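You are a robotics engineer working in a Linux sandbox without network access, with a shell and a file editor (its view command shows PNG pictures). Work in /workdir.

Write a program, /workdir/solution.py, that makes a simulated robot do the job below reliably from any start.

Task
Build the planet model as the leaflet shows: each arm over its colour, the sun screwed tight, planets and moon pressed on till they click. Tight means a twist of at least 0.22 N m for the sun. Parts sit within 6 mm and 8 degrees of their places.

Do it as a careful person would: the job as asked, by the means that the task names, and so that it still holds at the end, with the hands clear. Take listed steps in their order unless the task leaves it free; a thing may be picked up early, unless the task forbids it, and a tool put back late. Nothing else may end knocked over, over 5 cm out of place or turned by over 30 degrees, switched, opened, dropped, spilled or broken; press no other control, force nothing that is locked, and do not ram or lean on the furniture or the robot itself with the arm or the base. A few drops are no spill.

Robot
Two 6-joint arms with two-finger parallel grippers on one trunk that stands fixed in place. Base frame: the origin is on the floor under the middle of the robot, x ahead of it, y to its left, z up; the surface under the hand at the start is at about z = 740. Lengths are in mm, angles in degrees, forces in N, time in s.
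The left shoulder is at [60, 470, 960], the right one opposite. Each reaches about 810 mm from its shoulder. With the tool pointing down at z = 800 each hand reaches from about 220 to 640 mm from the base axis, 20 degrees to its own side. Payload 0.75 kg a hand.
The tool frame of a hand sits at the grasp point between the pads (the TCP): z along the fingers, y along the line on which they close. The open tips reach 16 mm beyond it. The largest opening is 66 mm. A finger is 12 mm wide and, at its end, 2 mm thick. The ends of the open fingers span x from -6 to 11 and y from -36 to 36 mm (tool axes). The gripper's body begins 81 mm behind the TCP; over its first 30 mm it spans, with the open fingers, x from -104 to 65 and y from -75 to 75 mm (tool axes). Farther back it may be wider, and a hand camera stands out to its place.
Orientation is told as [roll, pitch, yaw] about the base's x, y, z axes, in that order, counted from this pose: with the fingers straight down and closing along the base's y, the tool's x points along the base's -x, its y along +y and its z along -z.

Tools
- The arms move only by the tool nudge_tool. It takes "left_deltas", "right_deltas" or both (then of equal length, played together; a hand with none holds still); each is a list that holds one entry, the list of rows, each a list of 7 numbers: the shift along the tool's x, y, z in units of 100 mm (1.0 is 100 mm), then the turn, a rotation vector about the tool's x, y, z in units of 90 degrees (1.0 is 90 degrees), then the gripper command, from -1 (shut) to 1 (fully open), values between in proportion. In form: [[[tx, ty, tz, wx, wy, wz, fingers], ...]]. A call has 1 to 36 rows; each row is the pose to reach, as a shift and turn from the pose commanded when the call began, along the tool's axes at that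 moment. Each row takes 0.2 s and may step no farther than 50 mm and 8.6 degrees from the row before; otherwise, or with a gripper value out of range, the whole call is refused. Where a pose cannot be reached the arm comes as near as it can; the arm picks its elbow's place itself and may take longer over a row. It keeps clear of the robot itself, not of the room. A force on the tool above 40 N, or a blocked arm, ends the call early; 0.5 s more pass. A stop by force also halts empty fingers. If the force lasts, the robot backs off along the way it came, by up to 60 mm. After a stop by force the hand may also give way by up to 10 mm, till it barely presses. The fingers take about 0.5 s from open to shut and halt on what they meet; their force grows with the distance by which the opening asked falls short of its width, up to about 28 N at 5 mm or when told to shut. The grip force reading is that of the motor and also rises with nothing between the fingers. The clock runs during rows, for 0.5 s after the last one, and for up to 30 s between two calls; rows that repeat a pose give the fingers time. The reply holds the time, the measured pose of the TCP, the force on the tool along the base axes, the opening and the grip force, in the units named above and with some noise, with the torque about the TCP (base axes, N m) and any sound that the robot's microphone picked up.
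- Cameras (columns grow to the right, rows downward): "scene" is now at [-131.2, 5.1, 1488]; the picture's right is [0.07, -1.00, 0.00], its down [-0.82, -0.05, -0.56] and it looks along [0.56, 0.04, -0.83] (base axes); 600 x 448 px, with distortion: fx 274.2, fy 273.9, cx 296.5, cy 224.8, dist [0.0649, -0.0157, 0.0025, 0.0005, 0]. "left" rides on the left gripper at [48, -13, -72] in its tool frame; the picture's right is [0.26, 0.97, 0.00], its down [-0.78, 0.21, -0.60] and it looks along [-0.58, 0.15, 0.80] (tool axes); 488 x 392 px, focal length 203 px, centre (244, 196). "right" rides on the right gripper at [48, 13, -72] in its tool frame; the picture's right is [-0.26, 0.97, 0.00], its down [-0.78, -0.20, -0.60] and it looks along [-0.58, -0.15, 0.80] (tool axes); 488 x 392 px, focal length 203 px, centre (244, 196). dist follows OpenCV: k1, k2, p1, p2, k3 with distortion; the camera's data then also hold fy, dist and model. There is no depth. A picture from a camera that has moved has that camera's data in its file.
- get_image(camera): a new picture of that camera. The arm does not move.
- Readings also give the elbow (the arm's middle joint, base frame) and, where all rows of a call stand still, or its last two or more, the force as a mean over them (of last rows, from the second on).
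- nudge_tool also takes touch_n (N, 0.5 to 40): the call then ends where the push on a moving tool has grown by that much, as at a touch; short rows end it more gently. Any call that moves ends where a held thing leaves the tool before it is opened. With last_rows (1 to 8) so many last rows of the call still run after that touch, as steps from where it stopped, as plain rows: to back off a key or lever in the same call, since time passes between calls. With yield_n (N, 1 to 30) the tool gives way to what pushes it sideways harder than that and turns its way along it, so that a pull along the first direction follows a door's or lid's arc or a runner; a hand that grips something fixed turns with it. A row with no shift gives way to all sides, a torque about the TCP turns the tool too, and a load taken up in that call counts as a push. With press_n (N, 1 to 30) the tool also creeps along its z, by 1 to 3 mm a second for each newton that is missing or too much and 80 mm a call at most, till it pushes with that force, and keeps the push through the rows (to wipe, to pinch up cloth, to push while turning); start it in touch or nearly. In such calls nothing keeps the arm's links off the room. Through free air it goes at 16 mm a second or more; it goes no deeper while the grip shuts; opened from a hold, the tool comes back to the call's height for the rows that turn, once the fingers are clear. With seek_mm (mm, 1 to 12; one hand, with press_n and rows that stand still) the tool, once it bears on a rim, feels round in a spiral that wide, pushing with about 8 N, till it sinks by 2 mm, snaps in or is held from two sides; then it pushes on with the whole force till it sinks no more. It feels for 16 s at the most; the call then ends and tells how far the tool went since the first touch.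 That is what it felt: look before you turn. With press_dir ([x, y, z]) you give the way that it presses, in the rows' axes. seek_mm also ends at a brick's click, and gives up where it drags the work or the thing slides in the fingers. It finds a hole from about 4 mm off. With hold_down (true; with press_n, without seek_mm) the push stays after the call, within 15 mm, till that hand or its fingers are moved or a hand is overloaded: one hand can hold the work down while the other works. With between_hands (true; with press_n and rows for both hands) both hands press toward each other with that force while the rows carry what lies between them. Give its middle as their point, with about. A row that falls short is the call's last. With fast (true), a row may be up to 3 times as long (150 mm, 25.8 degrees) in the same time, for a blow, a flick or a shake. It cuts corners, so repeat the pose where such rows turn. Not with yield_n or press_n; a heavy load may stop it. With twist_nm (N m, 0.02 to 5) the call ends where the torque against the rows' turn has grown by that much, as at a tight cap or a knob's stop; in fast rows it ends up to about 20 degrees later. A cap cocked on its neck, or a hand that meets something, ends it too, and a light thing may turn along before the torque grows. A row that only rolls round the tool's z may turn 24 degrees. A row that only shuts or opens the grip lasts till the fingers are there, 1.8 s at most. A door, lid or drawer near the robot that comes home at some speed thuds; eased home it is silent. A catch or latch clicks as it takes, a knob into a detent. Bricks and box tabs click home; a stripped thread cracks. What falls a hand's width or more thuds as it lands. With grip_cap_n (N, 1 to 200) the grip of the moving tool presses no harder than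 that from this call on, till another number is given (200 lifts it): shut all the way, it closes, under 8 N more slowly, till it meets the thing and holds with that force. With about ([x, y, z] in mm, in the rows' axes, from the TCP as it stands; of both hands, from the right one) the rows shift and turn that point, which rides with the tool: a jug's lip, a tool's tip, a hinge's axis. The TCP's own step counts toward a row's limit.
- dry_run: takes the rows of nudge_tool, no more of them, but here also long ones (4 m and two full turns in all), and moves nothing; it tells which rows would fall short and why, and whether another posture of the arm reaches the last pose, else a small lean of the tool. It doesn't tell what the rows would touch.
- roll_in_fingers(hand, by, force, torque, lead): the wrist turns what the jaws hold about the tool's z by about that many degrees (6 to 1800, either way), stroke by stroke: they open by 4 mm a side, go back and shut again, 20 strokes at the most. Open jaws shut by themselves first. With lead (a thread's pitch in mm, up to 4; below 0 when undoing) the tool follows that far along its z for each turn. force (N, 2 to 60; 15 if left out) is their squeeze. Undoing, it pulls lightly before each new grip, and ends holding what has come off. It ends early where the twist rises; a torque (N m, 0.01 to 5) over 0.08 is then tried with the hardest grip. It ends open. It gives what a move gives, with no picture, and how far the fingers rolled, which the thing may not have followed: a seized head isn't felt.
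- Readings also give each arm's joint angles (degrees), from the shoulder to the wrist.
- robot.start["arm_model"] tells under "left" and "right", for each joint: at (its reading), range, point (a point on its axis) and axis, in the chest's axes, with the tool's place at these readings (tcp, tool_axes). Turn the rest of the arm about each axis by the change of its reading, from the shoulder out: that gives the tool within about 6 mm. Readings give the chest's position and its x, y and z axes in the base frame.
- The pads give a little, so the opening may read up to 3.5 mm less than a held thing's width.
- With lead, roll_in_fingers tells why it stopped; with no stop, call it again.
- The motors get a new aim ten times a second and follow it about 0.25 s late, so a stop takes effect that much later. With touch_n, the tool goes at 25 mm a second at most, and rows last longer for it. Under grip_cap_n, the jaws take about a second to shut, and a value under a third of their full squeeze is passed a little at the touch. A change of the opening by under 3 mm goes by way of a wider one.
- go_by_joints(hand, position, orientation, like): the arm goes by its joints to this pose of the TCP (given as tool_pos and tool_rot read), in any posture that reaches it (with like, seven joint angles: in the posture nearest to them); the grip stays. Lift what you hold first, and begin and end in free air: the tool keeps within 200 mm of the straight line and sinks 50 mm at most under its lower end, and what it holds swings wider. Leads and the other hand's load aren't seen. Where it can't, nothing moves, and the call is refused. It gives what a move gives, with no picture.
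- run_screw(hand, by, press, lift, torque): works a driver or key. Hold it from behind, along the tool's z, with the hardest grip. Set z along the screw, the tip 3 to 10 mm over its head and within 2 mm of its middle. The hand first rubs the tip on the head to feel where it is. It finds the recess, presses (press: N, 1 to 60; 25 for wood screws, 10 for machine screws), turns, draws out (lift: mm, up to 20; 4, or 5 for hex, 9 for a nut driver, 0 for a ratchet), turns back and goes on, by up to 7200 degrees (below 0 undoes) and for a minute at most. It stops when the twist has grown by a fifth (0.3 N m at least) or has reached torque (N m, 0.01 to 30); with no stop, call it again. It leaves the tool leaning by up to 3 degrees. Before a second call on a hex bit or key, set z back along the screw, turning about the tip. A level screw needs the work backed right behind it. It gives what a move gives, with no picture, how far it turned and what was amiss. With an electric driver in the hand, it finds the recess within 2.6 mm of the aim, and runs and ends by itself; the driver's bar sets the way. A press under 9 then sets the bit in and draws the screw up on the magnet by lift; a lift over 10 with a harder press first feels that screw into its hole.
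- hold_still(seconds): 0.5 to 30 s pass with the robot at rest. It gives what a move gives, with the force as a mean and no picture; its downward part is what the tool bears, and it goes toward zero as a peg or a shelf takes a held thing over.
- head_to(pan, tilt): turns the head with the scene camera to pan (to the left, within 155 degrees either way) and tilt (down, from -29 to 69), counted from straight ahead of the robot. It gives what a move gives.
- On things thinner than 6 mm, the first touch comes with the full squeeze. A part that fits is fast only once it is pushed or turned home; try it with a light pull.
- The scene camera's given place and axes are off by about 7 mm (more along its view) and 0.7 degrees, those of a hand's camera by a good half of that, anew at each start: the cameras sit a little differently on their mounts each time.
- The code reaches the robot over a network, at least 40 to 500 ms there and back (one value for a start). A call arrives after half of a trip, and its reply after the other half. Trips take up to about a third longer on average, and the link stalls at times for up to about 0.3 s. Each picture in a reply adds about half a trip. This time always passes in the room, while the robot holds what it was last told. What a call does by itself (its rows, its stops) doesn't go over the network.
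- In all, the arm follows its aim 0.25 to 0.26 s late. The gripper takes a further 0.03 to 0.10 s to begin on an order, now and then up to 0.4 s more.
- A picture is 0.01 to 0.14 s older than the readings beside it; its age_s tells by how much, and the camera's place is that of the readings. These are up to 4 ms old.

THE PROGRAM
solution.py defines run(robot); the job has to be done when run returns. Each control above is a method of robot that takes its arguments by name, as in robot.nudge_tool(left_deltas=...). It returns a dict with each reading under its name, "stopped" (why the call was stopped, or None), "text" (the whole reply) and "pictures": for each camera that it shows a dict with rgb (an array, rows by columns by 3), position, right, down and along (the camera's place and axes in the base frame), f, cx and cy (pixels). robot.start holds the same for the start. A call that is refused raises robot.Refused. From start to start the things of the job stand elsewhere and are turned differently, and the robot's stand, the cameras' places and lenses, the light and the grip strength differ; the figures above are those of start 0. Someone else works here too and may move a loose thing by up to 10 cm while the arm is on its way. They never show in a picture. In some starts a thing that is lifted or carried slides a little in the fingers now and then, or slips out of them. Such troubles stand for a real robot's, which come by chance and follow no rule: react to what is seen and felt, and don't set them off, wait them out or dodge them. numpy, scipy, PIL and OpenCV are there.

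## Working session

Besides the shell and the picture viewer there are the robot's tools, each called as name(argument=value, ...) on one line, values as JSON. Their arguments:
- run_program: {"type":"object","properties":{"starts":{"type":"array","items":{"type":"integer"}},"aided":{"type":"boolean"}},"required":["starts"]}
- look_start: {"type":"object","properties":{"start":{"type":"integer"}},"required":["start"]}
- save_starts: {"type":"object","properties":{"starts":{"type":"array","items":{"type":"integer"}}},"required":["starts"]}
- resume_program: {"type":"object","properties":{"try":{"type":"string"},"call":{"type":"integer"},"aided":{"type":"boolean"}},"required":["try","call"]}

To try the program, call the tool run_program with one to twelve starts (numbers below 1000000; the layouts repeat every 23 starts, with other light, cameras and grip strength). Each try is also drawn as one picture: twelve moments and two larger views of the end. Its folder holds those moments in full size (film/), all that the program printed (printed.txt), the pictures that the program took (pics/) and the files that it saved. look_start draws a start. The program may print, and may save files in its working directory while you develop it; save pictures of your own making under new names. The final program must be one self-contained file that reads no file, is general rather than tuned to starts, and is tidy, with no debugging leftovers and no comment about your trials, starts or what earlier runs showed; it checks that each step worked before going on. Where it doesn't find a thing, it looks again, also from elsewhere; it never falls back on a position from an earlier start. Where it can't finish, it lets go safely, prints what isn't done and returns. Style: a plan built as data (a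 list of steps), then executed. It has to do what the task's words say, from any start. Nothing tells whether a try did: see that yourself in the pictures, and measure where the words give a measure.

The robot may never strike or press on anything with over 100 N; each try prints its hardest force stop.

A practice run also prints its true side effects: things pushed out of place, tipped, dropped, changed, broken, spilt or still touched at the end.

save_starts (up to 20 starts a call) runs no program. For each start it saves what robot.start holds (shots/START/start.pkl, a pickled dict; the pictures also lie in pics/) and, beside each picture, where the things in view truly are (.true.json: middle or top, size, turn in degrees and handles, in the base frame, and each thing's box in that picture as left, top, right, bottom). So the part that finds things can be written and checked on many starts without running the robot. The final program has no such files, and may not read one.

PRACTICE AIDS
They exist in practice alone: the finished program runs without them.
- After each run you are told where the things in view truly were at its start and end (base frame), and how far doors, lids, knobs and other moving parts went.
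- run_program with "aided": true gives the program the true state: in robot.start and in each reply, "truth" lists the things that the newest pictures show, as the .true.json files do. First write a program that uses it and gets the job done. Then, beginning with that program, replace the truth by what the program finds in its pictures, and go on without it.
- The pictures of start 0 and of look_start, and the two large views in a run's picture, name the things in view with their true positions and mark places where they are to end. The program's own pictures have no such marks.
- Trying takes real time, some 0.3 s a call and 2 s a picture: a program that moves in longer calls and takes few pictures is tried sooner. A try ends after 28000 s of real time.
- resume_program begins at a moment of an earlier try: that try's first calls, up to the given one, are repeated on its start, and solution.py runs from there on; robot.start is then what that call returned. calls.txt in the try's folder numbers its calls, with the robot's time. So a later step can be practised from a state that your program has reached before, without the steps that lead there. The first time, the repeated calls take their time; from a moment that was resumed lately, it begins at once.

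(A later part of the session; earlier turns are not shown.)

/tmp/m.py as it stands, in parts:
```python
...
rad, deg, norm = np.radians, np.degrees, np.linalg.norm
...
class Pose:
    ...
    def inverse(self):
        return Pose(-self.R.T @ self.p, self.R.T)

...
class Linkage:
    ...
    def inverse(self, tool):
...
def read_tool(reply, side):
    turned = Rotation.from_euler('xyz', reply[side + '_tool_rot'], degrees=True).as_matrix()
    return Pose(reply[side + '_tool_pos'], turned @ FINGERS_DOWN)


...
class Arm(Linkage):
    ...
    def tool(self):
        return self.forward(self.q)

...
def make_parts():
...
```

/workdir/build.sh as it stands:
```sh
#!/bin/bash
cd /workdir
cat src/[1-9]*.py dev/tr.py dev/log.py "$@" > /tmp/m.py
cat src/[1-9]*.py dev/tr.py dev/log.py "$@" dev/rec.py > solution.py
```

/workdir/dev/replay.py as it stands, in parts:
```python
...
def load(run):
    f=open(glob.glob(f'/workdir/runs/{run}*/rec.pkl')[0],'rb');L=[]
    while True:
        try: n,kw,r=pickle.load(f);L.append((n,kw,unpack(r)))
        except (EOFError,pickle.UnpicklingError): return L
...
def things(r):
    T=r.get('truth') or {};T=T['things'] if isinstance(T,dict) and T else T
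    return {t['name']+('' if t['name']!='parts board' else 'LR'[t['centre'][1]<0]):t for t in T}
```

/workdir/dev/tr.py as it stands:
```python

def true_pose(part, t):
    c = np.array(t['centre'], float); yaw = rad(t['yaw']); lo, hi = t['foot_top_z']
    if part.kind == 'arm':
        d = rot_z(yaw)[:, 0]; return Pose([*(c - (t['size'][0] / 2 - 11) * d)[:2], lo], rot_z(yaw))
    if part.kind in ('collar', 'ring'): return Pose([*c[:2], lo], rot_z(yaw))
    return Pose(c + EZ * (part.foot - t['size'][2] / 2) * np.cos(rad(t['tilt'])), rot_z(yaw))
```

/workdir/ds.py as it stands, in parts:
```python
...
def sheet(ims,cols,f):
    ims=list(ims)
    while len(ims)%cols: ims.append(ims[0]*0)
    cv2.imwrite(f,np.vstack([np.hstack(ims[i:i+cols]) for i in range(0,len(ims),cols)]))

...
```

```bash
cd /workdir; for s in 87 88; do echo "=== $s"; grep -v "   dip\|CHECK\|twist\|lower\|^.*found \|stroke" runs/031_start$s/log.txt | cut -c1-200 | tail -34; done
```

```text
=== 87
1893   down [ 1.   3.  -0.5] [-7.  -1.6  3.4]
1898 plan yellow planet right 0.8 [ 12.  32. 102.  -6.  40.  53.] [44. 47. 46. -1. 79.  8.] lean 8
1906   seen [1.6 2.4 0.4] [-156.     1.3] 0.65 [err [ 0.   0.2 -0.2] tilt 0]
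1915   grip 38.6 [1.7 0.  8.8] [3.7 0.5 8. ]
1920   held [-1.2  0.4 -0.4] [ 0.  1. -0.] 0.74 [err [-0.8  1.2  0.7] tilt 0] mine 4
1926   held [0.1 0.  0.2] [ 0.   0.5 -0. ] 0.73 [err [-0.1  0.6  0.6] tilt 3] mine 1
1926   dial 0 [ 2.   4.  -0.1] 15.0
1930   held [-0.1  0.   0.1] [0.  0.5 0. ] 0.69 [err [-0.4  0.6  0.1] tilt 4] mine 1
1930   dial 0 [ 2.   4.  -0.1] 15.0
1930   pin [0.6 1.8 0. ] 0.5 [yaw 0.3]
1956      push [ 0.8 -0.1  0.1] [-1.9 -2.5  0.2] False
1956    peck [0. 0.] [ 0.8 -0.1  0.1] [-1.9 -2.5  0.2] False [err [-0.8  0.7  0.2] tilt 4] mine 2
1959   held [-0.  -0.   0.1] [ 0.   0.6 -0. ] 0.69 [err [-0.1  0.2 -0.1] tilt 4] mine 1
1977    peck [-1.  0.] [-0.3 -0.3 -6.8] [7.6 6.2 1.3] True [err [0.1 0.4 0.3] tilt 1] mine 2
1983   after [-0.5 -0.   0.1] [0. 0. 0.] 0.75 [err [0.5 0.4 0.1] tilt 0]
1984 plan orange planet right 1.7 [ 56.  26. 113.  -9.  35.  48.] [72. 36. 66.  1. 70. -9.] lean 8
1990   seen [ 0.6  0.5 -0.2] [0. 0.] 0.68 [err [ 0.5  0.4 -1.3] tilt 0]
1997   grip 38.6 [2.1 0.4 7. ] [3.  0.3 6.8]
2001   held [-0.9 -0.1 -0.4] [ 0. -0.  0.] 0.67 [err [ 1.   0.8 -0.9] tilt 1] mine 0
2007   held [0.2 0.1 0.1] [-0.  0.  0.] 0.67 [err [ 0.1  1.3 -0.7] tilt 1] mine 0
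2007   dial 87 [-0.2  0.2  0. ] 0.02
2009   held [0.  0.  0.1] [-0. -0.  0.] 0.68 [err [ 1.4  0.9 -1.4] tilt 0] mine 0
2009   dial 89 [0.5 0.3 0. ] -0.01
2009   pin [-0.2  1.4  0. ] 0.54 [yaw 0.3]
2030      push [-1.   0.6 -5.6] [-0.1  0.   7. ] False
2033      push [-0.9  0.5 -5.7] [-0.6 -0.4  9.7] False
2037      push [-1.1  0.3 -6. ] [ 2.1  4.8 14.9] False
2037    peck [0. 0.] [-1.1  0.3 -6. ] [ 2.1  4.8 14.9] False [err [ 0.7  1.7 -4.9] tilt 1] mine 1
2046   after [-5.4 -6.2 -1.4] [0. 0. 0.] 0.76 [err [ 4.8  6.4 -0.6] tilt 21]
2049   after [-0.6  0.3 -0.1] [0. 0. 0.] 0.18 [err [ 4.8  6.4 -0.6] tilt 21]
2051   after [-5.4 -5.5 -1.3] [0. 0. 0.] 0.68 [err [ 4.8  6.4 -0.6] tilt 21]
2054   after [-5.5 -6.5 -0.5] [0. 0. 0.] 0.66 [err [ 4.8  6.4 -0.6] tilt 21]
2054 TROUBLE the orange planet is not in its place call 773
2268 real 2268 {'nudge_tool': 2003, 'head_to': 1, 'get_image': 205} calls 904
=== 88
 916 plan brass collar left 3.5 [-27.  68.  39.  -2.  44.   4.] [-70.  39.  74.  33.  59. -83.] lean 30
 925   seen [ 0.6 -0.2  0.2] [0. 0.] 0.91 [err [ 1.6 -2.9 -0.3] tilt 0]
 932   grip 20.7 [ 7.3  0.9 20.1] [ 8.3  0.7 19.8]
 939   held [0.4 0.  0.2] [ 0.   0.4 -0. ] 0.85 [err [ 1.1 -2.8 -0.7] tilt 1] mine 1
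 949   held [0.1 0.  0. ] [-0.  -0.2  0. ] 0.86 [err [ 0.9 -0.4 -0.7] tilt 1] mine 1
 949   dial 21 [ 0.4 -0.2 -0.1] 0.28
 993    peck [0. 0.] [-0.4 -0.3 -7.8] [2.1 0.6 1.2] False [err [ 1.3 -0.4  0.3] tilt 2] mine 2
 997   seat [ 0.6  0.5 -1.1] [-1.8  5.9  1.2] 20.6
1007   after [-0.1  0.2 -1.6] [0. 0. 0.] 0.86 [err [0.  0.  0.5] tilt 2]
1007 plan sun right 0.7 [ 47.  30. 103.   0.  47.   2.] [59. 42. 57.  0. 81.  1.] lean 0
1022   seen [-0.8 -0.9  0.1] [0. 0.] 0.91 [err [-1.8  0.2 -0.5] tilt 0]
1027   grip 50.3 [-1.1  0.4  7.1] [-1.   0.6  6.7]
1035   held [-0.   0.4 -0. ] [ 0.  0. -0.] 0.78 [err [-2.4 -0.2 -0.3] tilt 0] mine 0
1044   held [ 0.2 -0.1 -0.1] [ 0.  0. -0.] 0.75 [err [ 0.9 -0.3  0.2] tilt 0] mine 0
1044   dial 70 [-0.2  0.1  0. ] -0.07
1076    peck [0. 0.] [ 0.6 -0.6 -5.1] [3.9 8.3 5.7] False [err [ 0.5 -0.4 -1. ] tilt 0] mine 2
1608   after [ 0.5 -1.9  0.3] [0. 0. 0.] 0.84 [err [0. 0. 0.] tilt 0]
1608 plan green planet right 1.6 [36. 61. 49. -6. 57. 24.] [55. 21. 95.  1. 50. -4.] lean 15
1617   seen [-1.3  0.3  0.5] [0. 0.] 0.79 [err [-1.5 -3.  -0.2] tilt 0]
1622   grip 18.0 [1.3 0.2 7.9] [1.7 1.6 7.4]
1628   held [-1.8  0.2 -1.1] [-0.1 -0.2  0. ] 0.5 [err [-1.3 -4.8 -1.1] tilt 24] mine 0
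1636   held [-0.2  0.2 -0.1] [ 0.  -0.5 -0. ] 0.41 [err [ 0.1 -1.6  0.1] tilt 24] mine 0
1636   dial 93 [-0.3 -1.4  0. ] 0.33
1640   held [ 0.1 -0.2  0.1] [-0.  0. -0.] 0.39 [err [ 0.2 -0.2  0.3] tilt 24] mine 0
1640   dial 93 [-0.2  0.1  0. ] -0.02
1640   pin [ 0.1 -0.9  0.2] 0.44 [yaw 0.5]
1682    peck [0. 0.] [-0.4  1.9 -9.9] [-1.2  1.   8.7] False [err [ 1.5 -1.  -0.2] tilt 25] mine 2
1689   after [0. 0. 0.] [0. 0. 0.] 0 [err [-63.9 -10.1 115. ] tilt 32]
1693   after [-4.3 -2.8 -0.7] [0. 0. 0.] 0.16 [err [-63.9 -10.1 115. ] tilt 32]
1697   after [0. 0. 0.] [0. 0. 0.] 0 [err [-63.9 -10.1 115. ] tilt 32]
1700   after [3.3 2.3 0.4] [0. 0. 0.] 0.17 [err [-63.9 -10.1 115. ] tilt 32]
1700 TROUBLE the green planet is not in its place call 546
1720 missed green planet [err [-63.9 -10.1 115. ] tilt 32]
1942 real 1942 {'nudge_tool': 1691, 'head_to': 2, 'get_image': 202} calls 677
```

```bash
cd /workdir; for s in 72 79 80 82 86 87 88; do echo "=== $s"; awk '/plan .*(planet|moon)/{p=1} p' runs/031_start$s/log.txt | grep " plan \|peck\|press \|push\|ring " | cut -c6-150 | awk '/^plan/{pl=$0; next} {if(pl){print pl; pl=""}; print}' | grep -v "arm \|collar\|plan sun" | tail -32; done 2>&1 | cut -c1-130
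```

```text
=== 72
plan green planet right 1.6 [ 27.  35. 101.  19.  37. -63.] [62. 46. 50. -2. 69.  8.] lean 15
   peck [0. 0.] [ 1.  -0.7 -8.8] [ 1.9  4.5 -2.1] True [err [ 0.3  0.2 -1.7] tilt 3] mine 3
plan grey planet right 1.4 [ -4.  34. 103.  -8.  39.  54.] [60. 26. 84. -0. 62.  6.] lean 8
   peck [0. 0.] [ 0.9 -0.8 -7.8] [1.3 0.  9.3] True [err [ 1.2 -0.6  0. ] tilt 1] mine 1
plan white moon right 1.5 [ 15.  49.  71.  16.  54. -69.] [52. 49. 45.  1. 71. -2.] lean 15
   peck [0. 0.] [ 0.7 -0.6 -8.1] [6.  8.8 2.2] True [err [ 0.8  1.  -1.2] tilt 2] mine 2
plan blue planet right 1.2 [ 22.  55.  61.   8.  52. -27.] [56. 46. 52. -8. 71. 34.] lean 15
   peck [0. 0.] [ 1.2 -1.2 -8. ] [ 5.5  8.9 -0.1] True [err [ 1.5  0.7 -1.4] tilt 2] mine 2
plan yellow planet right 1.2 [ 50.  27. 117. -24.  37.  99.] [ 73.  50.  44.   4.  72. -11.] lean 15
   peck [0. 0.] [ 0.8  0.4 -8.4] [ 3.1 11.9  1.7] True [err [ 0.3  1.  -1.3] tilt 1] mine 2
=== 79
plan green planet right 2.0 [ 22.  12. 144.  -2.  24. -51.] [55. 28. 82. -1. 71.  4.] lean 0
   peck [0. 0.] [ 0.6  0.  -8.1] [ 0.1  1.1 13.2] True [err [-0.2  0.2  0.2] tilt 2] mine 1
plan grey planet right 1.2 [30. 55. 59. -3. 59. 16.] [ 62.  42.  57.   2.  74. -20.] lean 8
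   peck [0. 0.] [ 0.6 -0.5 -7.7] [2.9 5.5 4.8] True [err [ 0.7 -0.3  0.1] tilt 1] mine 2
=== 80
plan green planet right 1.4 [ 49.  25. 118.   0.  37.  19.] [56. 32. 74.  0. 74.  5.] lean 0
   peck [0. 0.] [ 0.4  0.3 -8.2] [1.8 2.6 1.2] True [err [-0.6  0.5 -0.9] tilt 1] mine 1
plan grey planet right 1.6 [ 29.  49.  71.  17.  54. -70.] [ 60.  43.  56.   9.  69. -37.] lean 15
   peck [0. 0.] [ 0.4 -0.  -7.1] [ 5.7  9.8 -1.6] True [err [-0.3 -0.2  0.5] tilt 1] mine 1
plan white moon right 4.2 [ 35.  66.  47. -32.  26.  43.] [ 84.  32.  86. -42.  83. 123.] lean 45
     push [ 4.6 -2.3 -1.5] [ 0.  -0.4 11.3] False
     push [ 5.4 -2.9 -2.2] [ 2.   1.3 14.2] False
   peck [0. 0.] [ 5.4 -2.9 -2.2] [ 2.   1.3 14.2] False [err [-0.6  0.5 -0.4] tilt 11] mine 1
     push [ 2.4 -1.2 -7.5] [-2.6  5.6 14.4] False
     push [ 2.2 -1.6 -7.6] [-0.1  0.9 14.4] False
     push [ 2.1 -1.6 -7.6] [-0.2  2.9 16.9] False
   peck [-1.  0.] [ 2.1 -1.6 -7.6] [-0.2  2.9 16.9] False [err [0.  0.9 0.1] tilt 11] mine 1
=== 82
plan green planet right 1.2 [  2.  33. 104.  -8.  39.  54.] [55. 25. 86. -1. 62.  9.] lean 8
   peck [0. 0.] [ 0.6 -0.2 -8.3] [-0.3 -1.  12.5] True [err [ 0.6  0.  -1.2] tilt 1] mine 2
plan grey planet right 1.4 [ 35.  54.  60. -10.  54.  40.] [ 58.  41.  58.   9.  68. -35.] lean 15
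   peck [0. 0.] [ 0.3  0.2 -8.2] [1.5 1.7 6.6] True [err [ 0.2  0.1 -0.3] tilt 0] mine 1
plan white moon right 1.8 [ 34.  23. 123.  14.  32. -83.] [65. 18. 97. -0. 58.  4.] lean 8
   peck [0. 0.] [ 0.5  0.5 -8.1] [-1.3 -0.6 10.8] True [err [ 1.3  0.6 -1.2] tilt 1] mine 2
plan blue planet right 1.6 [ 16.  41.  86.   9.  54. -94.] [65. 22. 91. -5. 61. 36.] lean 8
   peck [0. 0.] [ 0.7 -0.6 -7.4] [ 0.2  0.6 11.3] True [err [ 0.6  0.3 -0.8] tilt 1] mine 1
plan yellow planet right 0.8 [  8.  41.  85.   4.  47. -24.] [42. 43. 54.  1. 75. -4.] lean 8
     push [ 2.3  0.4 -1. ] [1.3 2.3 6.8] False
   peck [0. 0.] [ 2.3  0.4 -1. ] [1.3 2.3 6.8] False [err [ 0.5  0.6 -0.9] tilt 4] mine 3
     push [ 0.8  0.7 -0.8] [-0.9 -0.2  1.2] False
   peck [-1.  0.] [ 0.8  0.7 -0.8] [-0.9 -0.2  1.2] False [err [ 0.1  0.6 -0.7] tilt 3] mine 2
   peck [1.2 0. ] [ 0.1 -1.  -8. ] [ 2.7  2.6 -0.5] True [err [ 0.5  0.9 -0.9] tilt 3] mine 2
plan orange planet right 1.0 [ 50.  23. 119.  -5.  30.  25.] [72. 38. 64.  1. 71. -5.] lean 8
   peck [0. 0.] [ 1.2  0.7 -8.6] [0.5 1.6 6.1] True [err [ 1.2  0.1 -1.5] tilt 1] mine 1
plan red planet right 2.2 [  29.   56.   59.   20.   78. -127.] [53. 47. 49.  4. 61. -9.] lean 23
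   peck [0. 0.] [ 0.4 -0.9 -7.2] [5.  6.8 2.6] True [err [ 0.9  0.6 -0.8] tilt 2] mine 2
plan planet ring right 1.0 [ 25.  42.  84.   4.  47. -23.] [ 42.  43.  53.   3.  76. -19.] lean 8
  ring [ 0.1 -0.  12.4] [5.9 5.1 1.1] [err [ 0.7  1.2 -0.3] tilt 0] mine 0
=== 86
plan green planet right 1.8 [  15.   16.  136.   16.   28. -104.] [ 61.  49.  44.   3.  80. -20.] lean 8
   peck [0. 0.] [ 0.7  0.  -8.3] [5.1 9.8 3.6] True [err [ 0.6 -1.2 -1.2] tilt 2] mine 2
plan grey planet right 1.7 [ 51.  26. 117.  -0.  38.   6.] [ 53.  37.  65.  -0.  78. -28.] lean 0
   peck [0. 0.] [ 0.1 -0.1 -7.9] [2.1 3.1 4.9] True [err [ 0.3 -0.3 -0.1] tilt 1] mine 1
plan white moon right 2.4 [  -7.   43.   89.   36.   57. -119.] [57. 46. 54. -4. 51.  8.] lean 30
   peck [0. 0.] [ 0.2 -0.2 -7.3] [3.3 5.2 8.6] True [err [ 0.4  0.1 -0.7] tilt 1] mine 1
plan blue planet right 1.5 [ 33.  38.  94.  30.  39. -79.] [57. 46. 52. -3. 60.  7.] lean 23
   peck [0. 0.] [ 0.4 -0.9 -7.6] [1.5 1.5 1.4] True [err [ 1.   0.6 -1. ] tilt 2] mine 1
plan yellow planet right 0.8 [12. 52. 62. -6. 61. 45.] [74. 28. 81. -1. 64.  9.] lean 8
   peck [0. 0.] [ 1.   0.3 -7.7] [-0.4  1.4  1.2] True [err [ 1.7  1.4 -1.6] tilt 1] mine 1
plan orange planet left 6.5 [-34.  66.  50. -36.  15.  42.] [-38.  54.  48. -54.  60.  83.] lean 52
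   peck [0. 0.] [-0.4 -0.7 -6.6] [ 7.9 -3.1  7.9] True [err [-0.  -1.5  0.3] tilt 1] mine 2
plan red planet right 1.7 [ 35.  19. 131.  -0.  31.   6.] [58. 22. 91. -0. 67. -7.] lean 0
   peck [0. 0.] [ 0.3 -0.1 -6.6] [-0.2  0.6 14.7] True [err [ 1.   0.6 -0.1] tilt 0] mine 1
plan planet ring right 0.9 [ 26.  46.  76.  -0.  58. -19.] [74. 33. 72.  0. 76. -1.] lean 0
  ring [ 0.6 -0.5 12.8] [0.9 1.5 1.3] [err [ 1.2  0.5 -0.3] tilt 1] mine 0
=== 87
   peck [0. 0.] [-0.4 -0.2 -7.9] [-0.3  0.3  2.6] False [err [1.1 0.5 1.1] tilt 1] mine 2
   peck [0. 0.] [-0.8  0.  -7.7] [ 2.3 -2.8  2.9] False [err [ 3.1  0.5 11.4] tilt 5] mine 2
   peck [0. 0.] [-0.4 -0.1 -7.5] [ 1.4 -2.5  2.5] False [err [ 1.  -0.3  0.5] tilt 1] mine 2
   peck [0. 0.] [-0.3  0.1 -8.2] [ 1.  -2.3  1. ] False [err [1.4 0.2 5. ] tilt 2] mine 2
   peck [0. 0.] [ -0.6  -0.1 -10.6] [ 3.1 -2.7  1. ] False [err [ 0.8 -0.2  0.4] tilt 2] mine 2
   peck [0. 0.] [-0.4 -0.4 -8.3] [ 0.8 -2.2  1.4] False [err [1.1 0.2 0.6] tilt 2] mine 2
   peck [0. 0.] [-0.4  0.1 -7.5] [ 0.9 -1.4  1.8] False [err [0.3 0.3 0.5] tilt 2] mine 2
     push [ 0.8 -0.6 -4.8] [4.2 6.4 2.6] False
     push [ 0.7 -0.8 -4.8] [1.  5.3 0.4] False
     push [ 0.7 -0.8 -4.8] [3.1 6.1 2.8] False
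   peck [0. 0.] [ 0.7 -0.8 -4.8] [3.1 6.1 2.8] False [err [ 0.6 -0.6 -0.8] tilt 0] mine 2
plan green planet right 1.3 [ 12.  28. 113.  12.  36. -72.] [55. 26. 83. -0. 63.  4.] lean 8
   peck [0. 0.] [ 1.2  0.1 -8.5] [-1.3 -1.2  9.2] True [err [ 1.   0.4 -1.1] tilt 1] mine 2
plan grey planet right 2.2 [ 9. 60. 51. -4. 47. 11.] [ 70.  49.  46. -22.  81.  81.] lean 23
   peck [0. 0.] [ 0.9 -1.  -8.3] [ 5.8 11.1  1.6] True [err [ 0.5  0.1 -0.4] tilt 1] mine 1
plan white moon right 1.5 [35. 64. 39. -9. 64. 38.] [ 64.  13. 105.   1.  47.  -2.] lean 15
   peck [0. 0.] [ 0.2 -0.  -7.6] [-1.5 -2.9 11.4] True [err [-0.   1.6 -0.9] tilt 1] mine 2
plan blue planet right 1.3 [ 42.  36.  96.   7.  41. -37.] [65. 22. 91. -4. 61. 30.] lean 8
   peck [0. 0.] [-1.3 -0.2 -4.7] [-0.8  1.1  9.9] True [err [-0.6  0.3  2.2] tilt 3] mine 1
plan yellow planet right 0.8 [ 12.  32. 102.  -6.  40.  53.] [44. 47. 46. -1. 79.  8.] lean 8
     push [ 0.8 -0.1  0.1] [-1.9 -2.5  0.2] False
   peck [0. 0.] [ 0.8 -0.1  0.1] [-1.9 -2.5  0.2] False [err [-0.8  0.7  0.2] tilt 4] mine 2
   peck [-1.  0.] [-0.3 -0.3 -6.8] [7.6 6.2 1.3] True [err [0.1 0.4 0.3] tilt 1] mine 2
plan orange planet right 1.7 [ 56.  26. 113.  -9.  35.  48.] [72. 36. 66.  1. 70. -9.] lean 8
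     push [-1.   0.6 -5.6] [-0.1  0.   7. ] False
     push [-0.9  0.5 -5.7] [-0.6 -0.4  9.7] False
     push [-1.1  0.3 -6. ] [ 2.1  4.8 14.9] False
   peck [0. 0.] [-1.1  0.3 -6. ] [ 2.1  4.8 14.9] False [err [ 0.7  1.7 -4.9] tilt 1] mine 1
=== 88
plan green planet right 1.6 [36. 61. 49. -6. 57. 24.] [55. 21. 95.  1. 50. -4.] lean 15
   peck [0. 0.] [-0.4  1.9 -9.9] [-1.2  1.   8.7] False [err [ 1.5 -1.  -0.2] tilt 25] mine 2
```

```bash
cd /workdir; cat t28.py; cat ds.py; python3 - <<'E'
import pickle
s=pickle.load(open('shots/0/start.pkl','rb'))
import json
print(json.dumps(s['arm_model']['left'],default=str)[:1500])
E
```

```text
from rp import *
import sys
run,a,b_=sys.argv[1],int(sys.argv[2]),int(sys.argv[3]);names=sys.argv[4].split(',')
L=load(run)
for i in range(a,b_):
    n,kw,r=L[i]
    if isinstance(r,str): print(i,n,r);continue
    T=things(r);s='right' if 'right_deltas' in kw else 'left' if 'left_deltas' in kw else None
    print(i,n[:5],*( [np.array(r[s+'_tool_pos']),np.array(r[s+'_ft_force']),r[s+'_gripper_width']] if s else []),*[f"|{np.array(T[k]['centre'])} y{T[k]['yaw']:.0f} t{T[k]['tilt']}" for k in names if k in T],*[l[:30] for l in r.get('text','').split('\n') if 'heard' in l])
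# cached calibrated datasets
import sys,time,pickle,os;sys.path[:0]=['/tmp','dev'];import m;from m import *;from replay import *
np.set_printoptions(precision=2,suppress=True,linewidth=200)
RUNS=['012_start3','012_start10','012_start18','014_start24','014_start29','014_start34','014_start42']
def data(run):
    L=load(run)
    class Rb: start=L[0][2]
    arms={s:Arm(Rb,s) for s in('left','right')};T={};V=[]
    for n,kw,r in L[1:]:
        if isinstance(r,str): continue
        for k,t in things(r).items(): T.setdefault(k,t)
        if n=='nudge_tool':
            for a in arms.values(): a.reply=r
        for c,pic in r['pictures'].items():
            if c=='scene': scene=View(pic)
            else: a=arms[c];V.append(View(pic,a))
    t=T['star dial'];dial=Pose([*t['centre'][:2],760.5],rot_z(rad(t['yaw'])));f=f'/workdir/v/cal_{run}.pkl'
    if not os.path.exists(f):
        S=[]
        for v in V[:34]:
            d,sc=spot_dial(v,dial.p,70,dial.yaw+rad([-12,-8,-4,0,4,8,12]));d,k=fit_dial(v,d,False)
            if k>100:S.append((v,v.pose.inverse()@d,0))
        (d,),g=calibrate(list(arms.values()),S,[dial])
        pickle.dump(([(a.offset,a.mount.p,a.mount.R,a.base.p,a.base.R) for a in arms.values()],d.p,d.R),open(f,'wb'))
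    A,p,R=pickle.load(open(f,'rb'));d=Pose(p,R)
    for a,(o,mp,mR,bp,bR) in zip(arms.values(),A): a.offset=o;a.mount=Pose(mp,mR);a.base=Pose(bp,bR)
    for v in V:v.locate()
    return scene,V,d,T,arms,d.p-dial.p
def crop(v,centre,size_mm,out=240,draw=()):
    "view re-aimed at a point, with world z up"
    z=unit(centre-v.pose.p);x=unit(np.cross(z,EZ));y=np.cross(z,x)
    g=(np.mgrid[:out,:out][::-1].transpose(1,2,0)/out-.5)*size_mm
    im=v.colours(v.project(centre+g[...,:1]*x+g[...,1:]*y),cv2.INTER_CUBIC).clip(0,255).astype('u1')[...,::-1].copy()
    D=norm(centre-v.pose.p)
    for pts in draw:
        r=pts-v.pose.p;uv=(np.c_[r@x,r@y]/(r@z)[:,None]*D/size_mm+.5)*out
        cv2.polylines(im,[(cv2.convexHull(uv.astype('f4'))*16).astype('i4')],True,(255,255,0),1,cv2.LINE_AA,4)
    return im
def sheet(ims,cols,f):
    ims=list(ims)
    while len(ims)%cols: ims.append(ims[0]*0)
    cv2.imwrite(f,np.vstack([np.hstack(ims[i:i+cols]) for i in range(0,len(ims),cols)]))

def shown(v,part,pose,size=None,out=200,label=''):
    c=pose(np.array([0,0,6.]) if part.kind in('arm','collar') else np.zeros(3));size=size or part.radius*2+25
    im=crop(v,c,size,out);z=unit(c-v.pose.p);x=unit(np.cross(z,EZ));y=np.cross(z,x);D=norm(c-v.pose.p)
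    o=outline(v,part,pose)
    if len(o[0]):
        r=pose(o[0])-v.pose.p;uv=(np.c_[r@x,r@y]/(r@z)[:,None]*D/size+.5)*out
        for u in uv: cv2.circle(im,tuple((u*8).astype(int).tolist()),6,(255,255,0),-1,cv2.LINE_AA,3)
    cv2.putText(im,label,(2,12),0,.4,(255,255,255),1,cv2.LINE_AA);return im
{"at": [50.69, 10.65, 0.0, 84.68, -0.04, 85.51, 50.61], "range": [[-175.0, 175.0], [-104.0, 70.0], [0.0, 0.0], [2.0, 178.0], [-175.0, 175.0], [-105.0, 126.0], [-175.0, 175.0]], "point": [[60.0, 470.0, -48.0], [60.0, 470.0, 0.0], [60.0, 470.0, 0.0], [132.2, 381.8, 283.8], [258.3, 227.8, 265.3], [321.4, 150.7, 256.0], [320.5, 151.9, 151.3]], "axis": [[0.0, 0.0, -1.0], [0.7737, 0.6335, 0.0], [0.0, 0.0, 0.0], [0.7737, 0.6335, 0.0], [-0.6308, 0.7704, 0.0928], [0.7738, 0.6334, 0.0007], [0.0087, -0.0117, 0.9999]], "slides": [false, false, false, false, false, false, false], "tcp": [319.8, 153.1, 56.3], "tool_axes": [[-1.0, 0.0006, 0.0079], [0.0007, 0.9999, 0.0117], [-0.0079, 0.0117, -0.9999]]}
```

```bash
cd /workdir; ./build.sh; grep -n "CHECK" runs/031_start87/log.txt | tail -3; python3 t28.py 031_start87 735 768 "orange planet,orange arm" | cut -c1-170; grep -n "CHECK" runs/031_start88/log.txt | tail -2;
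```

```text
377:1739 CHECKPOINT step 13 call 629
410:1850 CHECKPOINT step 14 call 678
453:1983 CHECKPOINT step 15 call 737
735 nudge [486.4 -64.  915.2] [ 0.1 -1.9 -2.7] 47.5 |[ 296. -142.  764.] y-101 t0 |[282.  25. 825.] y157 t0
736 nudge [486.7 -63.6 951.7] [-7.2 -6.4 -2.5] 47.5 |[ 296. -142.  764.] y-101 t0 |[282.  25. 825.] y157 t0
737 get_i |[ 296. -142.  764.] y-101 t0 |[282.  25. 825.] y157 t0
738 nudge [ 318.4 -195.   841.4] [0.4 1.2 1.7] 65.7 |[ 296. -142.  764.] y-101 t0 |[282.  25. 825.] y157 t0
739 get_i |[ 296. -142.  764.] y-101 t0 |[282.  25. 825.] y157 t0
740 nudge [ 296.8 -146.2  836. ] [-2.8 -3.7  0.1] 53.4 |[ 296. -142.  764.] y-101 t0 |[282.  25. 825.] y157 t0
741 nudge [ 296.8 -144.7  801.8] [0.4 0.7 1.8] 53.4 |[ 296. -142.  764.] y-101 t0 |[282.  25. 825.] y157 t0
742 get_i |[ 296. -142.  764.] y-101 t0 |[282.  25. 825.] y157 t0
743 nudge [ 296.8 -145.5  775.5] [1.1 1.  1.7] 53.4 |[ 296. -142.  764.] y-101 t0 |[282.  25. 825.] y157 t0
744 nudge [ 296.8 -145.   774.6] [ 0.8 -0.4  2.3] 53.4 |[ 296. -142.  764.] y-101 t0 |[282.  25. 825.] y157 t0
745 nudge [ 297.6 -144.8  774.5] [0.5 0.8 1.2] 38.6 |[ 297. -143.  764.] y-101 t0 |[282.  25. 825.] y157 t0
746 nudge [ 298.8 -143.3  788.6] [ 0.5  0.3 -2.8] 38.6 |[ 298. -141.  778.] y-101 t0 |[282.  25. 825.] y157 t0
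747 nudge [ 299.4 -141.7  823.2] [-0.4 -1.  -2.3] 38.6 |[ 299. -140.  813.] y-101 t1 |[282.  25. 825.] y157 t0
748 get_i |[ 299. -140.  813.] y-101 t1 |[282.  25. 825.] y157 t0
749 nudge [216.7  54.5 959.7] [-1.6 -7.8 -2. ] 38.6 |[219.  54. 948.] y-35 t1 |[282.  25. 825.] y157 t0
750 get_i |[219.  54. 948.] y-35 t1 |[282.  25. 825.] y157 t0
751 nudge [219.   53.3 931.1] [0.4 2.  2. ] 38.6 |[220.  53. 920.] y-35 t0 |[282.  25. 825.] y157 t0
752 get_i |[220.  53. 920.] y-35 t0 |[282.  25. 825.] y157 t0
753 nudge [219.6  51.5 914.7] [1.  0.9 2.5] 37.4 |[221.  50. 907.] y-35 t1 |[282.  25. 825.] y157 t0
754 nudge [219.5  52.1 909.1] [1.4 2.5 1.7] 37.4 |[221.  51. 902.] y-35 t1 |[282.  25. 825.] y157 t0
755 nudge [220.   51.1 911.6] [-0.6 -1.8  0.5] 37.4 |[221.  50. 904.] y-35 t1 |[282.  25. 825.] y157 t0
756 nudge [218.5  52.1 911.1] [ 0.1 -0.5  0.9] 37.4 |[220.  51. 904.] y-35 t1 |[282.  25. 825.] y157 t0
757 nudge [218.8  51.9 908.8] [-1.   0.   1.7] 37.4 |[220.  51. 901.] y-35 t1 |[282.  25. 825.] y157 t0
758 nudge [218.2  51.8 906.8] [0.9 0.8 0.8] 37.4 |[219.  50. 899.] y-35 t0 |[282.  25. 825.] y157 t0
759 nudge [218.3  52.7 905.5] [0.1 1.9 1.9] 37.4 |[219.  51. 898.] y-35 t0 |[282.  25. 825.] y157 t0
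760 nudge [218.   52.4 902.2] [1.2 2.5 7.1] 37.4 |[219.  51. 895.] y-35 t0 |[282.  26. 825.] y157 t0
761 nudge [218.3  52.7 902.1] [-0.1  0.   7. ] 37.4 |[219.  52. 895.] y-35 t0 |[282.  26. 825.] y157 t0
762 nudge [218.4  52.6 902. ] [-0.6 -0.4  9.7] 37.4 |[219.  52. 894.] y-35 t0 |[282.  26. 825.] y157 t0
763 nudge [218.2  52.4 901.7] [ 2.1  4.8 14.9] 37.2 |[219.  51. 894.] y-35 t1 |[282.  26. 825.] y157 t0
764 nudge [217.3  49.  890.1] [-0.5  1.4  1.2] 46.1 |[214.  46. 889.] y-42 t23 |[282.  26. 825.] y157 t0
765 nudge [217.7  48.8 900. ] [-1.3 -0.9 -1.7] 46.1 |[216.  46. 889.] y-41 t20 |[282.  26. 825.] y157 t0
766 nudge [217.6  48.7 935. ] [-0.7 -0.5 -3.2] 46.1 |[216.  46. 889.] y-41 t21 |[282.  26. 825.] y157 t0
767 get_i |[216.  46. 889.] y-41 t21 |[282.  26. 825.] y157 t0
198:1007 CHECKPOINT step 9 call 367
288:1608 CHECKPOINT step 10 call 510
```

```bash
cd /workdir; python3 t28.py 031_start88 506 536 "green planet,red planet,orange planet" | cut -c1-190
```

```text
506 nudge [339.4  -4.6 901.3] [ 6.6 11.1  5.3] 49.9 |[ 575. -118.  754.] y155 t0 |[ 586. -316.  758.] y-137 t0 |[ 522. -136.  770.] y116 t0
507 nudge [339.2  -5.3 900.3] [2.3 5.7 0.6] 59.4 |[ 575. -118.  754.] y155 t0 |[ 586. -316.  758.] y-137 t0 |[ 522. -136.  770.] y116 t0
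508 nudge [340.4  -6.2 911. ] [ 0.1 -0.6 -3.3] 59.4 |[ 575. -118.  754.] y155 t0 |[ 586. -316.  758.] y-137 t0 |[ 522. -136.  770.] y116 t0
509 nudge [341.5  -6.5 969.8] [-4.6 -7.9 -1.7] 59.4 |[ 575. -118.  754.] y155 t0 |[ 586. -316.  758.] y-137 t0 |[ 522. -136.  770.] y116 t0
510 get_i |[ 575. -118.  754.] y155 t0 |[ 586. -316.  758.] y-137 t0 |[ 522. -136.  770.] y116 t0
511 nudge [ 596.4 -161.5  832.1] [-0.2  0.7  2.3] 66.2 |[ 575. -118.  754.] y155 t0 |[ 586. -316.  758.] y-137 t0 |[ 522. -136.  770.] y116 t0
512 get_i |[ 575. -118.  754.] y155 t0 |[ 586. -316.  758.] y-137 t0 |[ 522. -136.  770.] y116 t0
513 nudge [ 574.5 -112.   826.8] [-6.9 -5.1 -0.8] 34.3 |[ 575. -118.  754.] y155 t0 |[ 586. -316.  758.] y-137 t0 |[ 522. -136.  770.] y116 t0
514 nudge [ 574.1 -111.3  793. ] [0.6 0.7 2.4] 34.3 |[ 575. -118.  754.] y155 t0 |[ 586. -316.  758.] y-137 t0 |[ 522. -136.  770.] y116 t0
515 get_i |[ 575. -118.  754.] y155 t0 |[ 586. -316.  758.] y-137 t0 |[ 522. -136.  770.] y116 t0
516 nudge [ 571.9 -110.5  767.3] [1.  0.1 0.7] 34.3 |[ 575. -118.  754.] y155 t0 |[ 586. -316.  758.] y-137 t0 |[ 522. -136.  770.] y116 t0
517 nudge [ 572.8 -111.7  766.9] [-7.7 -5.5  3.5] 18.0 |[ 576. -118.  756.] y151 t24 |[ 587. -312.  758.] y-136 t0 |[ 522. -131.  770.] y117 t2
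518 nudge [ 572.7 -111.9  780. ] [-0.6 -1.  -2.8] 18.0 |[ 576. -118.  769.] y150 t24 |[ 587. -312.  758.] y-136 t0 |[ 522. -132.  770.] y117 t0
519 nudge [ 572.6 -112.1  815.2] [-0.9 -0.5 -2.3] 18.0 |[ 576. -118.  804.] y150 t24 |[ 587. -312.  758.] y-136 t0 |[ 522. -132.  770.] y117 t0
520 get_i |[ 576. -117.  805.] y150 t24 |[ 587. -312.  758.] y-136 t0 |[ 522. -132.  770.] y117 t0
521 nudge [336.6 -72.8 958.2] [3.6 4.2 0.6] 18.0 |[338. -77. 948.] y-166 t24 |[ 587. -312.  758.] y-136 t0 |[ 522. -132.  770.] y117 t0
522 get_i |[338. -77. 948.] y-166 t24 |[ 587. -312.  758.] y-136 t0 |[ 522. -132.  770.] y117 t0
523 nudge [336.  -74.4 929.5] [0.1 1.  2. ] 18.0 |[338. -79. 919.] y-166 t24 |[ 587. -312.  758.] y-136 t0 |[ 522. -132.  770.] y117 t0
524 get_i |[338. -79. 919.] y-166 t24 |[ 587. -312.  758.] y-136 t0 |[ 522. -132.  770.] y117 t0
525 nudge [335.5 -73.8 915.1] [-0.1  0.8  2.5] 18.2 |[337. -78. 905.] y-166 t23 |[ 587. -312.  758.] y-136 t0 |[ 522. -132.  770.] y117 t0
526 nudge [334.3 -72.9 908.9] [1.  0.9 1.9] 18.2 |[336. -78. 899.] y-166 t23 |[ 587. -312.  758.] y-136 t0 |[ 522. -132.  770.] y117 t0
527 nudge [334.6 -72.  908.3] [0.9 1.1 2. ] 18.2 |[337. -77. 898.] y-166 t23 |[ 587. -312.  758.] y-136 t0 |[ 522. -132.  770.] y117 t0
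528 nudge [335.8 -72.1 910. ] [1.2 1.5 1.9] 18.2 |[338. -77. 900.] y-166 t23 |[ 587. -312.  758.] y-136 t0 |[ 522. -132.  770.] y117 t0
529 nudge [336.  -72.1 908.5] [-0.5  0.5  1.4] 18.2 |[338. -77. 898.] y-166 t23 |[ 587. -312.  758.] y-136 t0 |[ 522. -132.  770.] y117 t0
530 nudge [336.  -72.1 905.5] [1.2 0.9 1.3] 18.2 |[338. -77. 896.] y-166 t24 |[ 587. -312.  758.] y-136 t0 |[ 522. -132.  770.] y117 t0
531 nudge [335.8 -72.  903.4] [0.3 0.8 2.5] 18.2 |[338. -77. 893.] y-167 t24 |[ 587. -312.  758.] y-136 t0 |[ 522. -132.  770.] y117 t0
532 nudge [334.8 -71.7 900.5] [-1.4  1.3  1.1] 18.2 |[337. -76. 891.] y-167 t24 |[ 587. -312.  758.] y-136 t0 |[ 522. -132.  770.] y117 t0
533 nudge [334.4 -71.1 898.4] [-0.8  2.6  2.7] 18.2 |[337. -75. 889.] y-167 t24 |[ 587. -312.  758.] y-136 t0 |[ 522. -132.  770.] y117 t0
534 nudge [334.2 -70.2 896.6] [-0.7  2.4  3.7] 18.2 |[336. -74. 887.] y-167 t25 |[ 587. -312.  758.] y-136 t0 |[ 522. -132.  770.] y117 t0
535 nudge [334.1 -70.2 896.2] [-0.6  3.4  4.5] 18.2 |[336. -74. 886.] y-167 t25 |[ 587. -312.  758.] y-136 t0 |[ 522. -132.  770.] y117 t0
```

```bash
cd /workdir; grep -n "green planet" runs/031_start88/log.txt | head; cat > t38.py <<'E'
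from rp import *
import sys
L=load(sys.argv[1]);ims=[]
for i in map(int,sys.argv[2:]):
    for c,p in L[i][2]['pictures'].items():
        im=cv2.resize(p['rgb'][...,::-1],(732,588),interpolation=cv2.INTER_CUBIC);cv2.putText(im,f'{i} {c}',(4,16),0,.6,(255,255,255),2);ims.append(im)
sheet(ims,2,'v/a.png')
E
python3 t38.py 031_start88 512 515 520 524
```

```text
15: 211 found green planet [ 573.4 -121.8  757.4] [0. 0.] 0.77 [err [-0.5 -0.7 -0.6] tilt 0]
289:1608 plan green planet right 1.6 [36. 61. 49. -6. 57. 24.] [55. 21. 95.  1. 50. -4.] lean 15
316:1700 TROUBLE the green planet is not in its place call 546
317:1720 missed green planet [err [-63.9 -10.1 115. ] tilt 32]
318:1786 TROUBLE the green planet is not to be found call 596
319:1861 TROUBLE the green planet is not to be found call 634
320:1932 TROUBLE the green planet is not to be found call 672
```

View /workdir/v/a.png

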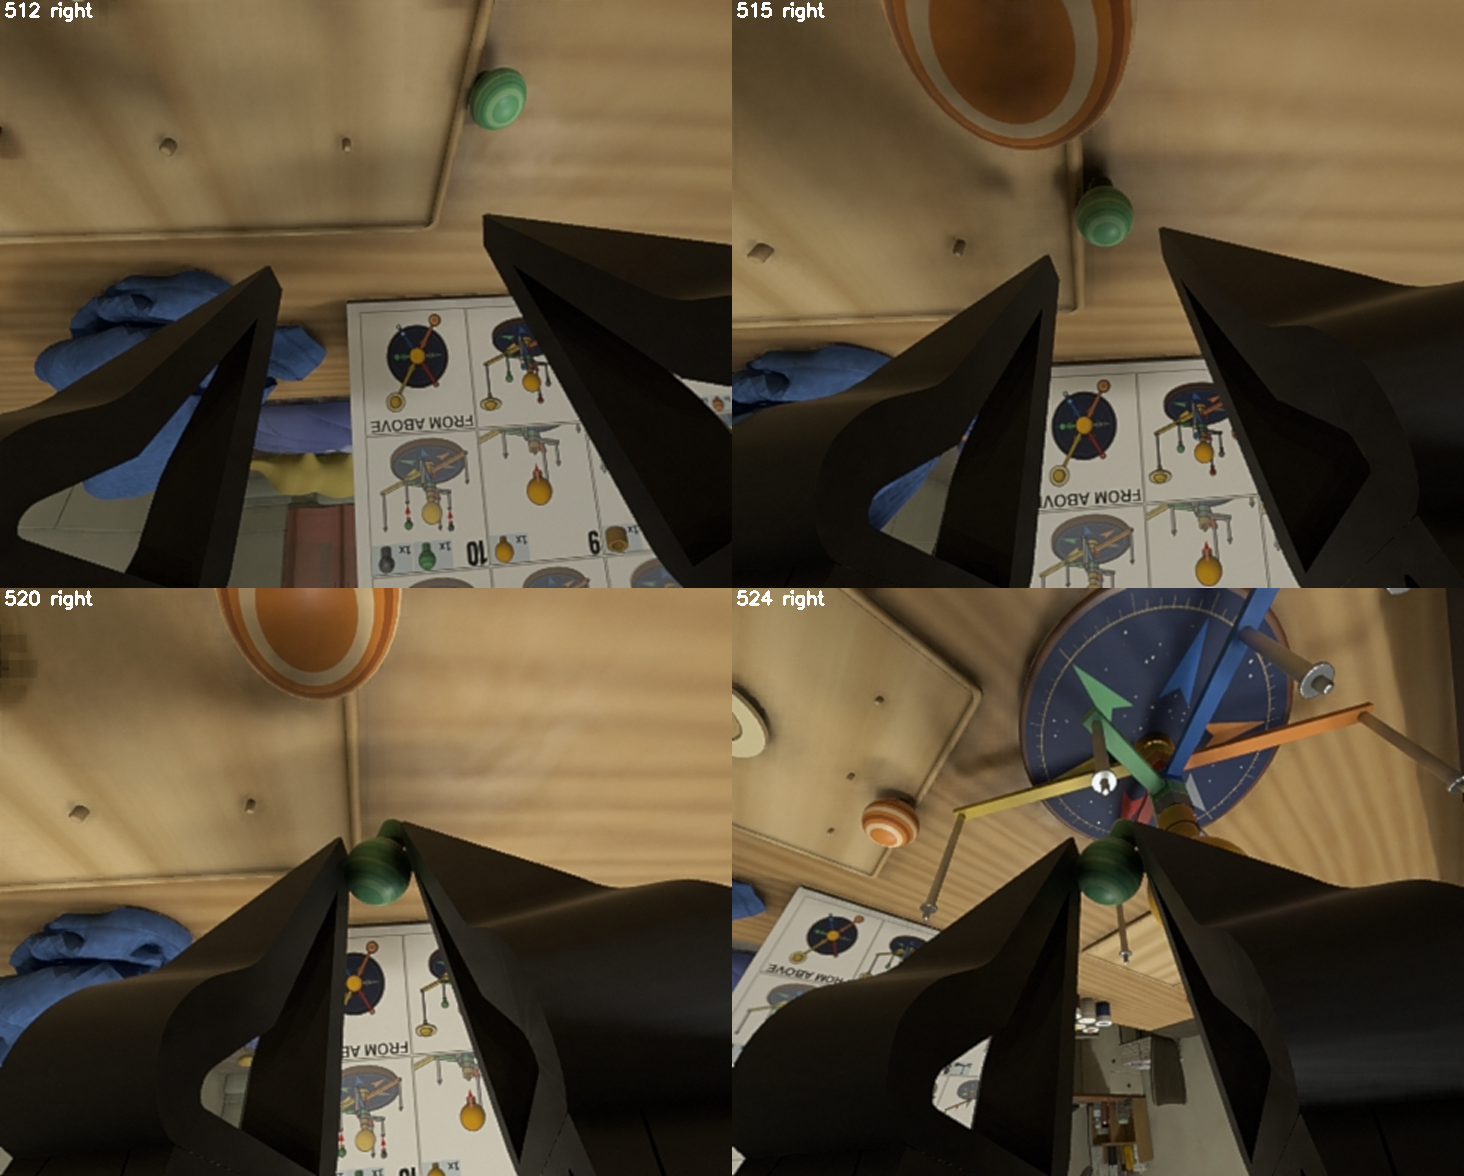

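```bash
cd /workdir; cat > t39.py <<'E'
from rp import *
import sys
for run in sys.argv[1:]:
    L=load(run);last={};held={}
    for i,(n,kw,r) in enumerate(L):
        if isinstance(r,str) or n!='nudge_tool': continue
        s='right' if 'right_deltas' in kw else 'left';g=kw[s+'_deltas'][0][-1][6];w=r[s+'_gripper_width'];T=things(r);tool=read_tool(r,s)
        rel={k:tool.inverse()(np.array(t['centre'],float)) for k,t in T.items() if k in make_parts()}
        if g<-.99 and s in last and last[s][0]<-.99 and (abs(w-last[s][1])>.6 or r['stopped']):
            k=min(rel,key=lambda k:norm(last[s][2].get(k,rel[k]*99)-rel[k])+norm(rel[k])/50) if rel else None
            print(run,i,s,last[s][1],w,k,k and (rel[k]-last[s][2].get(k,0)).round(1),k and T[k]['tilt'],r['stopped'],r.get('heard'),'z',tool.p[2].round())
        last[s]=(g,w,rel)
E
python3 t39.py 031_start{70,72,79,80,82,86,87,88} 029_start{49,51,56,64} | cut -c1-200; python3 - <<'E'
import json,glob
for t in json.load(open(glob.glob('/workdir/shots/0/*scene*.true.json')[0] if glob.glob('/workdir/shots/0/*scene*.true.json') else glob.glob('/workdir/shots/0/pics/*scene*.true.json')[0])):
    if 'board' in str(t): print(t)
E
```

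```text
031_start72 307 left 21.1 20.3 brass collar [1.2 1.3 2.4] 1 None None z 915.0
031_start79 763 right 10.9 0.0 orange planet [ 0.6 -2.   0.4] 82 stopped in row 1 (right hand): the held thing left the tool; the commanded pose is now the measured one thud, thud, thud, thud z 1097.0
031_start87 753 right 38.6 37.4 orange planet [ 0.6 -0.4 -3.5] 1 None None z 915.0
```

```bash
cd /workdir; grep -v "   dip\|twist\|^.*found \|stroke" runs/031_start86/log.txt | grep -B14 -A22 TROUBLE | cut -c1-200 | head -70
```

```text
 856   held [0.3 0.2 0.1] [ 0.1 -0.6 -0.2] 0.83 [err [ 1.9 -1.1  0.7] tilt 2] mine 2
 870   held [0.2 0.1 0. ] [0.  0.6 0.1] 0.85 [err [0.9 0.  0.5] tilt 1] mine 1
 870   dial 69 [ 0.3 -0.3  0. ] 0.05
 891      lower 9.88 [ 0.5 -0.2  1.6] False
 894      lower 7.26 [ 1.4 -1.7  0.8] False
 897      lower 4.47 [ 2.6 -2.1  1.5] False
 900      lower 4.07 [0.6 0.4 1.4] False
 904      lower -0.33 [ 0.5 -2.1  2.4] False
 904    peck [0. 0.] [-0.8 -0.4 -7.3] [ 0.5 -2.1  2.4] False [err [ 1.4  0.6 -0.3] tilt 2] mine 2
 908   seat [ 0.7  0.5 -1. ] [ 0.4 -0.8  7.1] 21.5
 921   after [-0.2  0.1 -1.4] [-0.  -0.   0.1] 0.73 [err [ 0.1 -1.5  3.5] tilt 3]
 921 CHECKPOINT step 7 call 294
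 921 plan grey arm left 6.2 [-16.  22. 124.  -5.  30.  45.] [-59.  49.  52.   1.  75. -20.] lean 4
 934   seen [-1.5 -0.4 -0.3] [-86.6   0. ] 0.74 [err [1.8 0.3 0.7] tilt 0]
 945 TROUBLE the left arm stopped early (stopped in row 9 (left hand): the force on the tool passed its limit at 44 N (the readings are from after the stop); the commanded pose is now the measured one
 956 plan grey arm left 6.3 [-16.  22. 125.  -5.  30.  45.] [-59.  49.  52.   1.  75. -20.] lean 4
 978   seen [-0.1  0.3  0.3] [-86.9   0. ] 0.7 [err [1.7 0.6 1. ] tilt 0]
 995   grip 21.0 [ 3.1 -0.3 22.4] [ 2.7 -0.6 22. ]
1006   held [-0.   0.1  0.1] [-0.   0.1 -0. ] 0.68 [err [1.2 1.6 1.8] tilt 1] mine 1
1018   held [ 0.2 -0.   0.1] [-0.   0.3 -0.1] 0.66 [err [0.2 0.9 1. ] tilt 1] mine 1
1018   dial 89 [0.1 0.  0. ] -0.07
1064      lower 4.65 [ 0.7 -1.8  1.3] False
1069      lower 3.26 [ 0.6 -3.2  1.3] False
1072      lower -1.14 [ 2.9 -4.9  1. ] False
1072    peck [0. 0.] [-0.9  0.1 -8.1] [ 2.9 -4.9  1. ] False [err [-0.9  1.7  1.9] tilt 2] mine 2
1078   seat [ 0.2  0.4 -0.8] [ 2.5 -8.3  5.8] 21.0
1090   after [-0.1  0.2 -0.6] [-0. -0.  1.] 0.53 [err [-0.6  0.1  1.5] tilt 2]
1090 CHECKPOINT step 8 call 343
1090 plan brass collar left 3.9 [-15.  67.  43.  -0.  33.   0.] [ -71.   52.   54.   38.   79. -101.] lean 38
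1101   seen [ 1.2 -0.2  0.1] [0. 0.] 0.86 [err [ 2.5 -1.6  1.6] tilt 0]
1107   grip 19.8 [ 9.3 -0.  19.3] [ 9.5 -0.2 19. ]
1113   held [-0.1  0.2 -0.1] [-0.   0.6  0. ] 0.81 [err [ 2.  -0.7  2.2] tilt 3] mine 3
1128   held [0.2 0.  0.1] [ 0.   0.9 -0. ] 0.75 [err [0.  0.3 0.4] tilt 2] mine 1
1128   dial 0 [ 2. -0.  0.] 5.0
1159      lower 9.7 [-0.9  1.1  1.3] False
1161      lower 8.06 [ 1.6 -2.6  2.8] False
1165      lower 6.28 [ 1.9 -4.2  2.5] False
```

```bash
cd /workdir; python3 t28.py 031_start86 294 306 "grey arm" | cut -c1-150; python3 t28.py 031_start72 303 312 "brass collar"; python3 t38.py 031_start86 296 299; python3 - <<'E'
import json,glob
f=glob.glob('/workdir/shots/0/**/*scene*.true.json',recursive=True)[0]
d=json.load(open(f)); d=d if isinstance(d,list) else d.get('things',d)
for t in d:
    if 'board' in str(t): print(t)
E
```

```text
294 get_i |[387. 350. 768.] y-87 t0
295 nudge [436.5 391.4 824.8] [1.8 0.1 2. ] 66.2 |[387. 350. 768.] y-87 t0
296 get_i |[387. 350. 768.] y-87 t0
297 nudge [387.2 370.7 820.9] [ 4.3 -1.3 -1.3] 31.0 |[387. 350. 768.] y-87 t0
298 nudge [385.  368.3 786. ] [1.6 0.8 1.2] 31.0 |[387. 350. 768.] y-87 t0
299 get_i |[387. 350. 768.] y-87 t0
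300 nudge [385.9 366.3 765.4] [-5.3  3.8 26.4] 29.8 |[387. 350. 768.] y-87 t0
301 nudge [387.3 368.6 765.4] [-7.3  4.1 30.5] 29.6 |[387. 350. 768.] y-87 t0
302 nudge [386.5 368.  765.3] [-1.1  0.3  8.3] 30.4 |[387. 350. 768.] y-87 t0
303 nudge [386.6 368.5 765.7] [-0.7  0.1 -0.5] 30.4 |[387. 350. 768.] y-87 t0
304 nudge [386.8 368.4 765.7] [ 0.4 -0.6  4.7] 39.3 |[387. 350. 768.] y-87 t0
305 nudge [385.2 369.9 775.1] [-0.9 -0.2 -2.6] 39.3 |[387. 350. 768.] y-87 t0
303 nudge [672.4 188.8 759.9] [-8.   3.2  2.5] 21.1 |[678. 193. 747.] y102 t0
304 nudge [670.3 188.7 770.8] [ 7.3 -3.6 -3.4] 21.1 |[676. 193. 758.] y102 t0
305 nudge [670.1 188.4 806.4] [-1.5 -0.3 -3.5] 21.1 |[676. 192. 793.] y102 t1
306 get_i |[676. 192. 793.] y102 t1
307 nudge [321.2  -9.1 914.9] [ 0.5 -1.9  2.1] 20.3 |[328.  -4. 899.] y105 t1
308 get_i |[328.  -4. 899.] y105 t1
309 nudge [321.6  -8.5 885.6] [ 0.7 -1.1  1.9] 20.3 |[329.  -2. 870.] y105 t1
310 nudge [320.9  -8.6 878.4] [ 0.5 -1.   1. ] 20.3 |[329.  -3. 862.] y104 t1
311 nudge [320.4  -9.1 875.4] [0.3 0.1 1. ] 20.3 |[328.  -3. 860.] y104 t1
```

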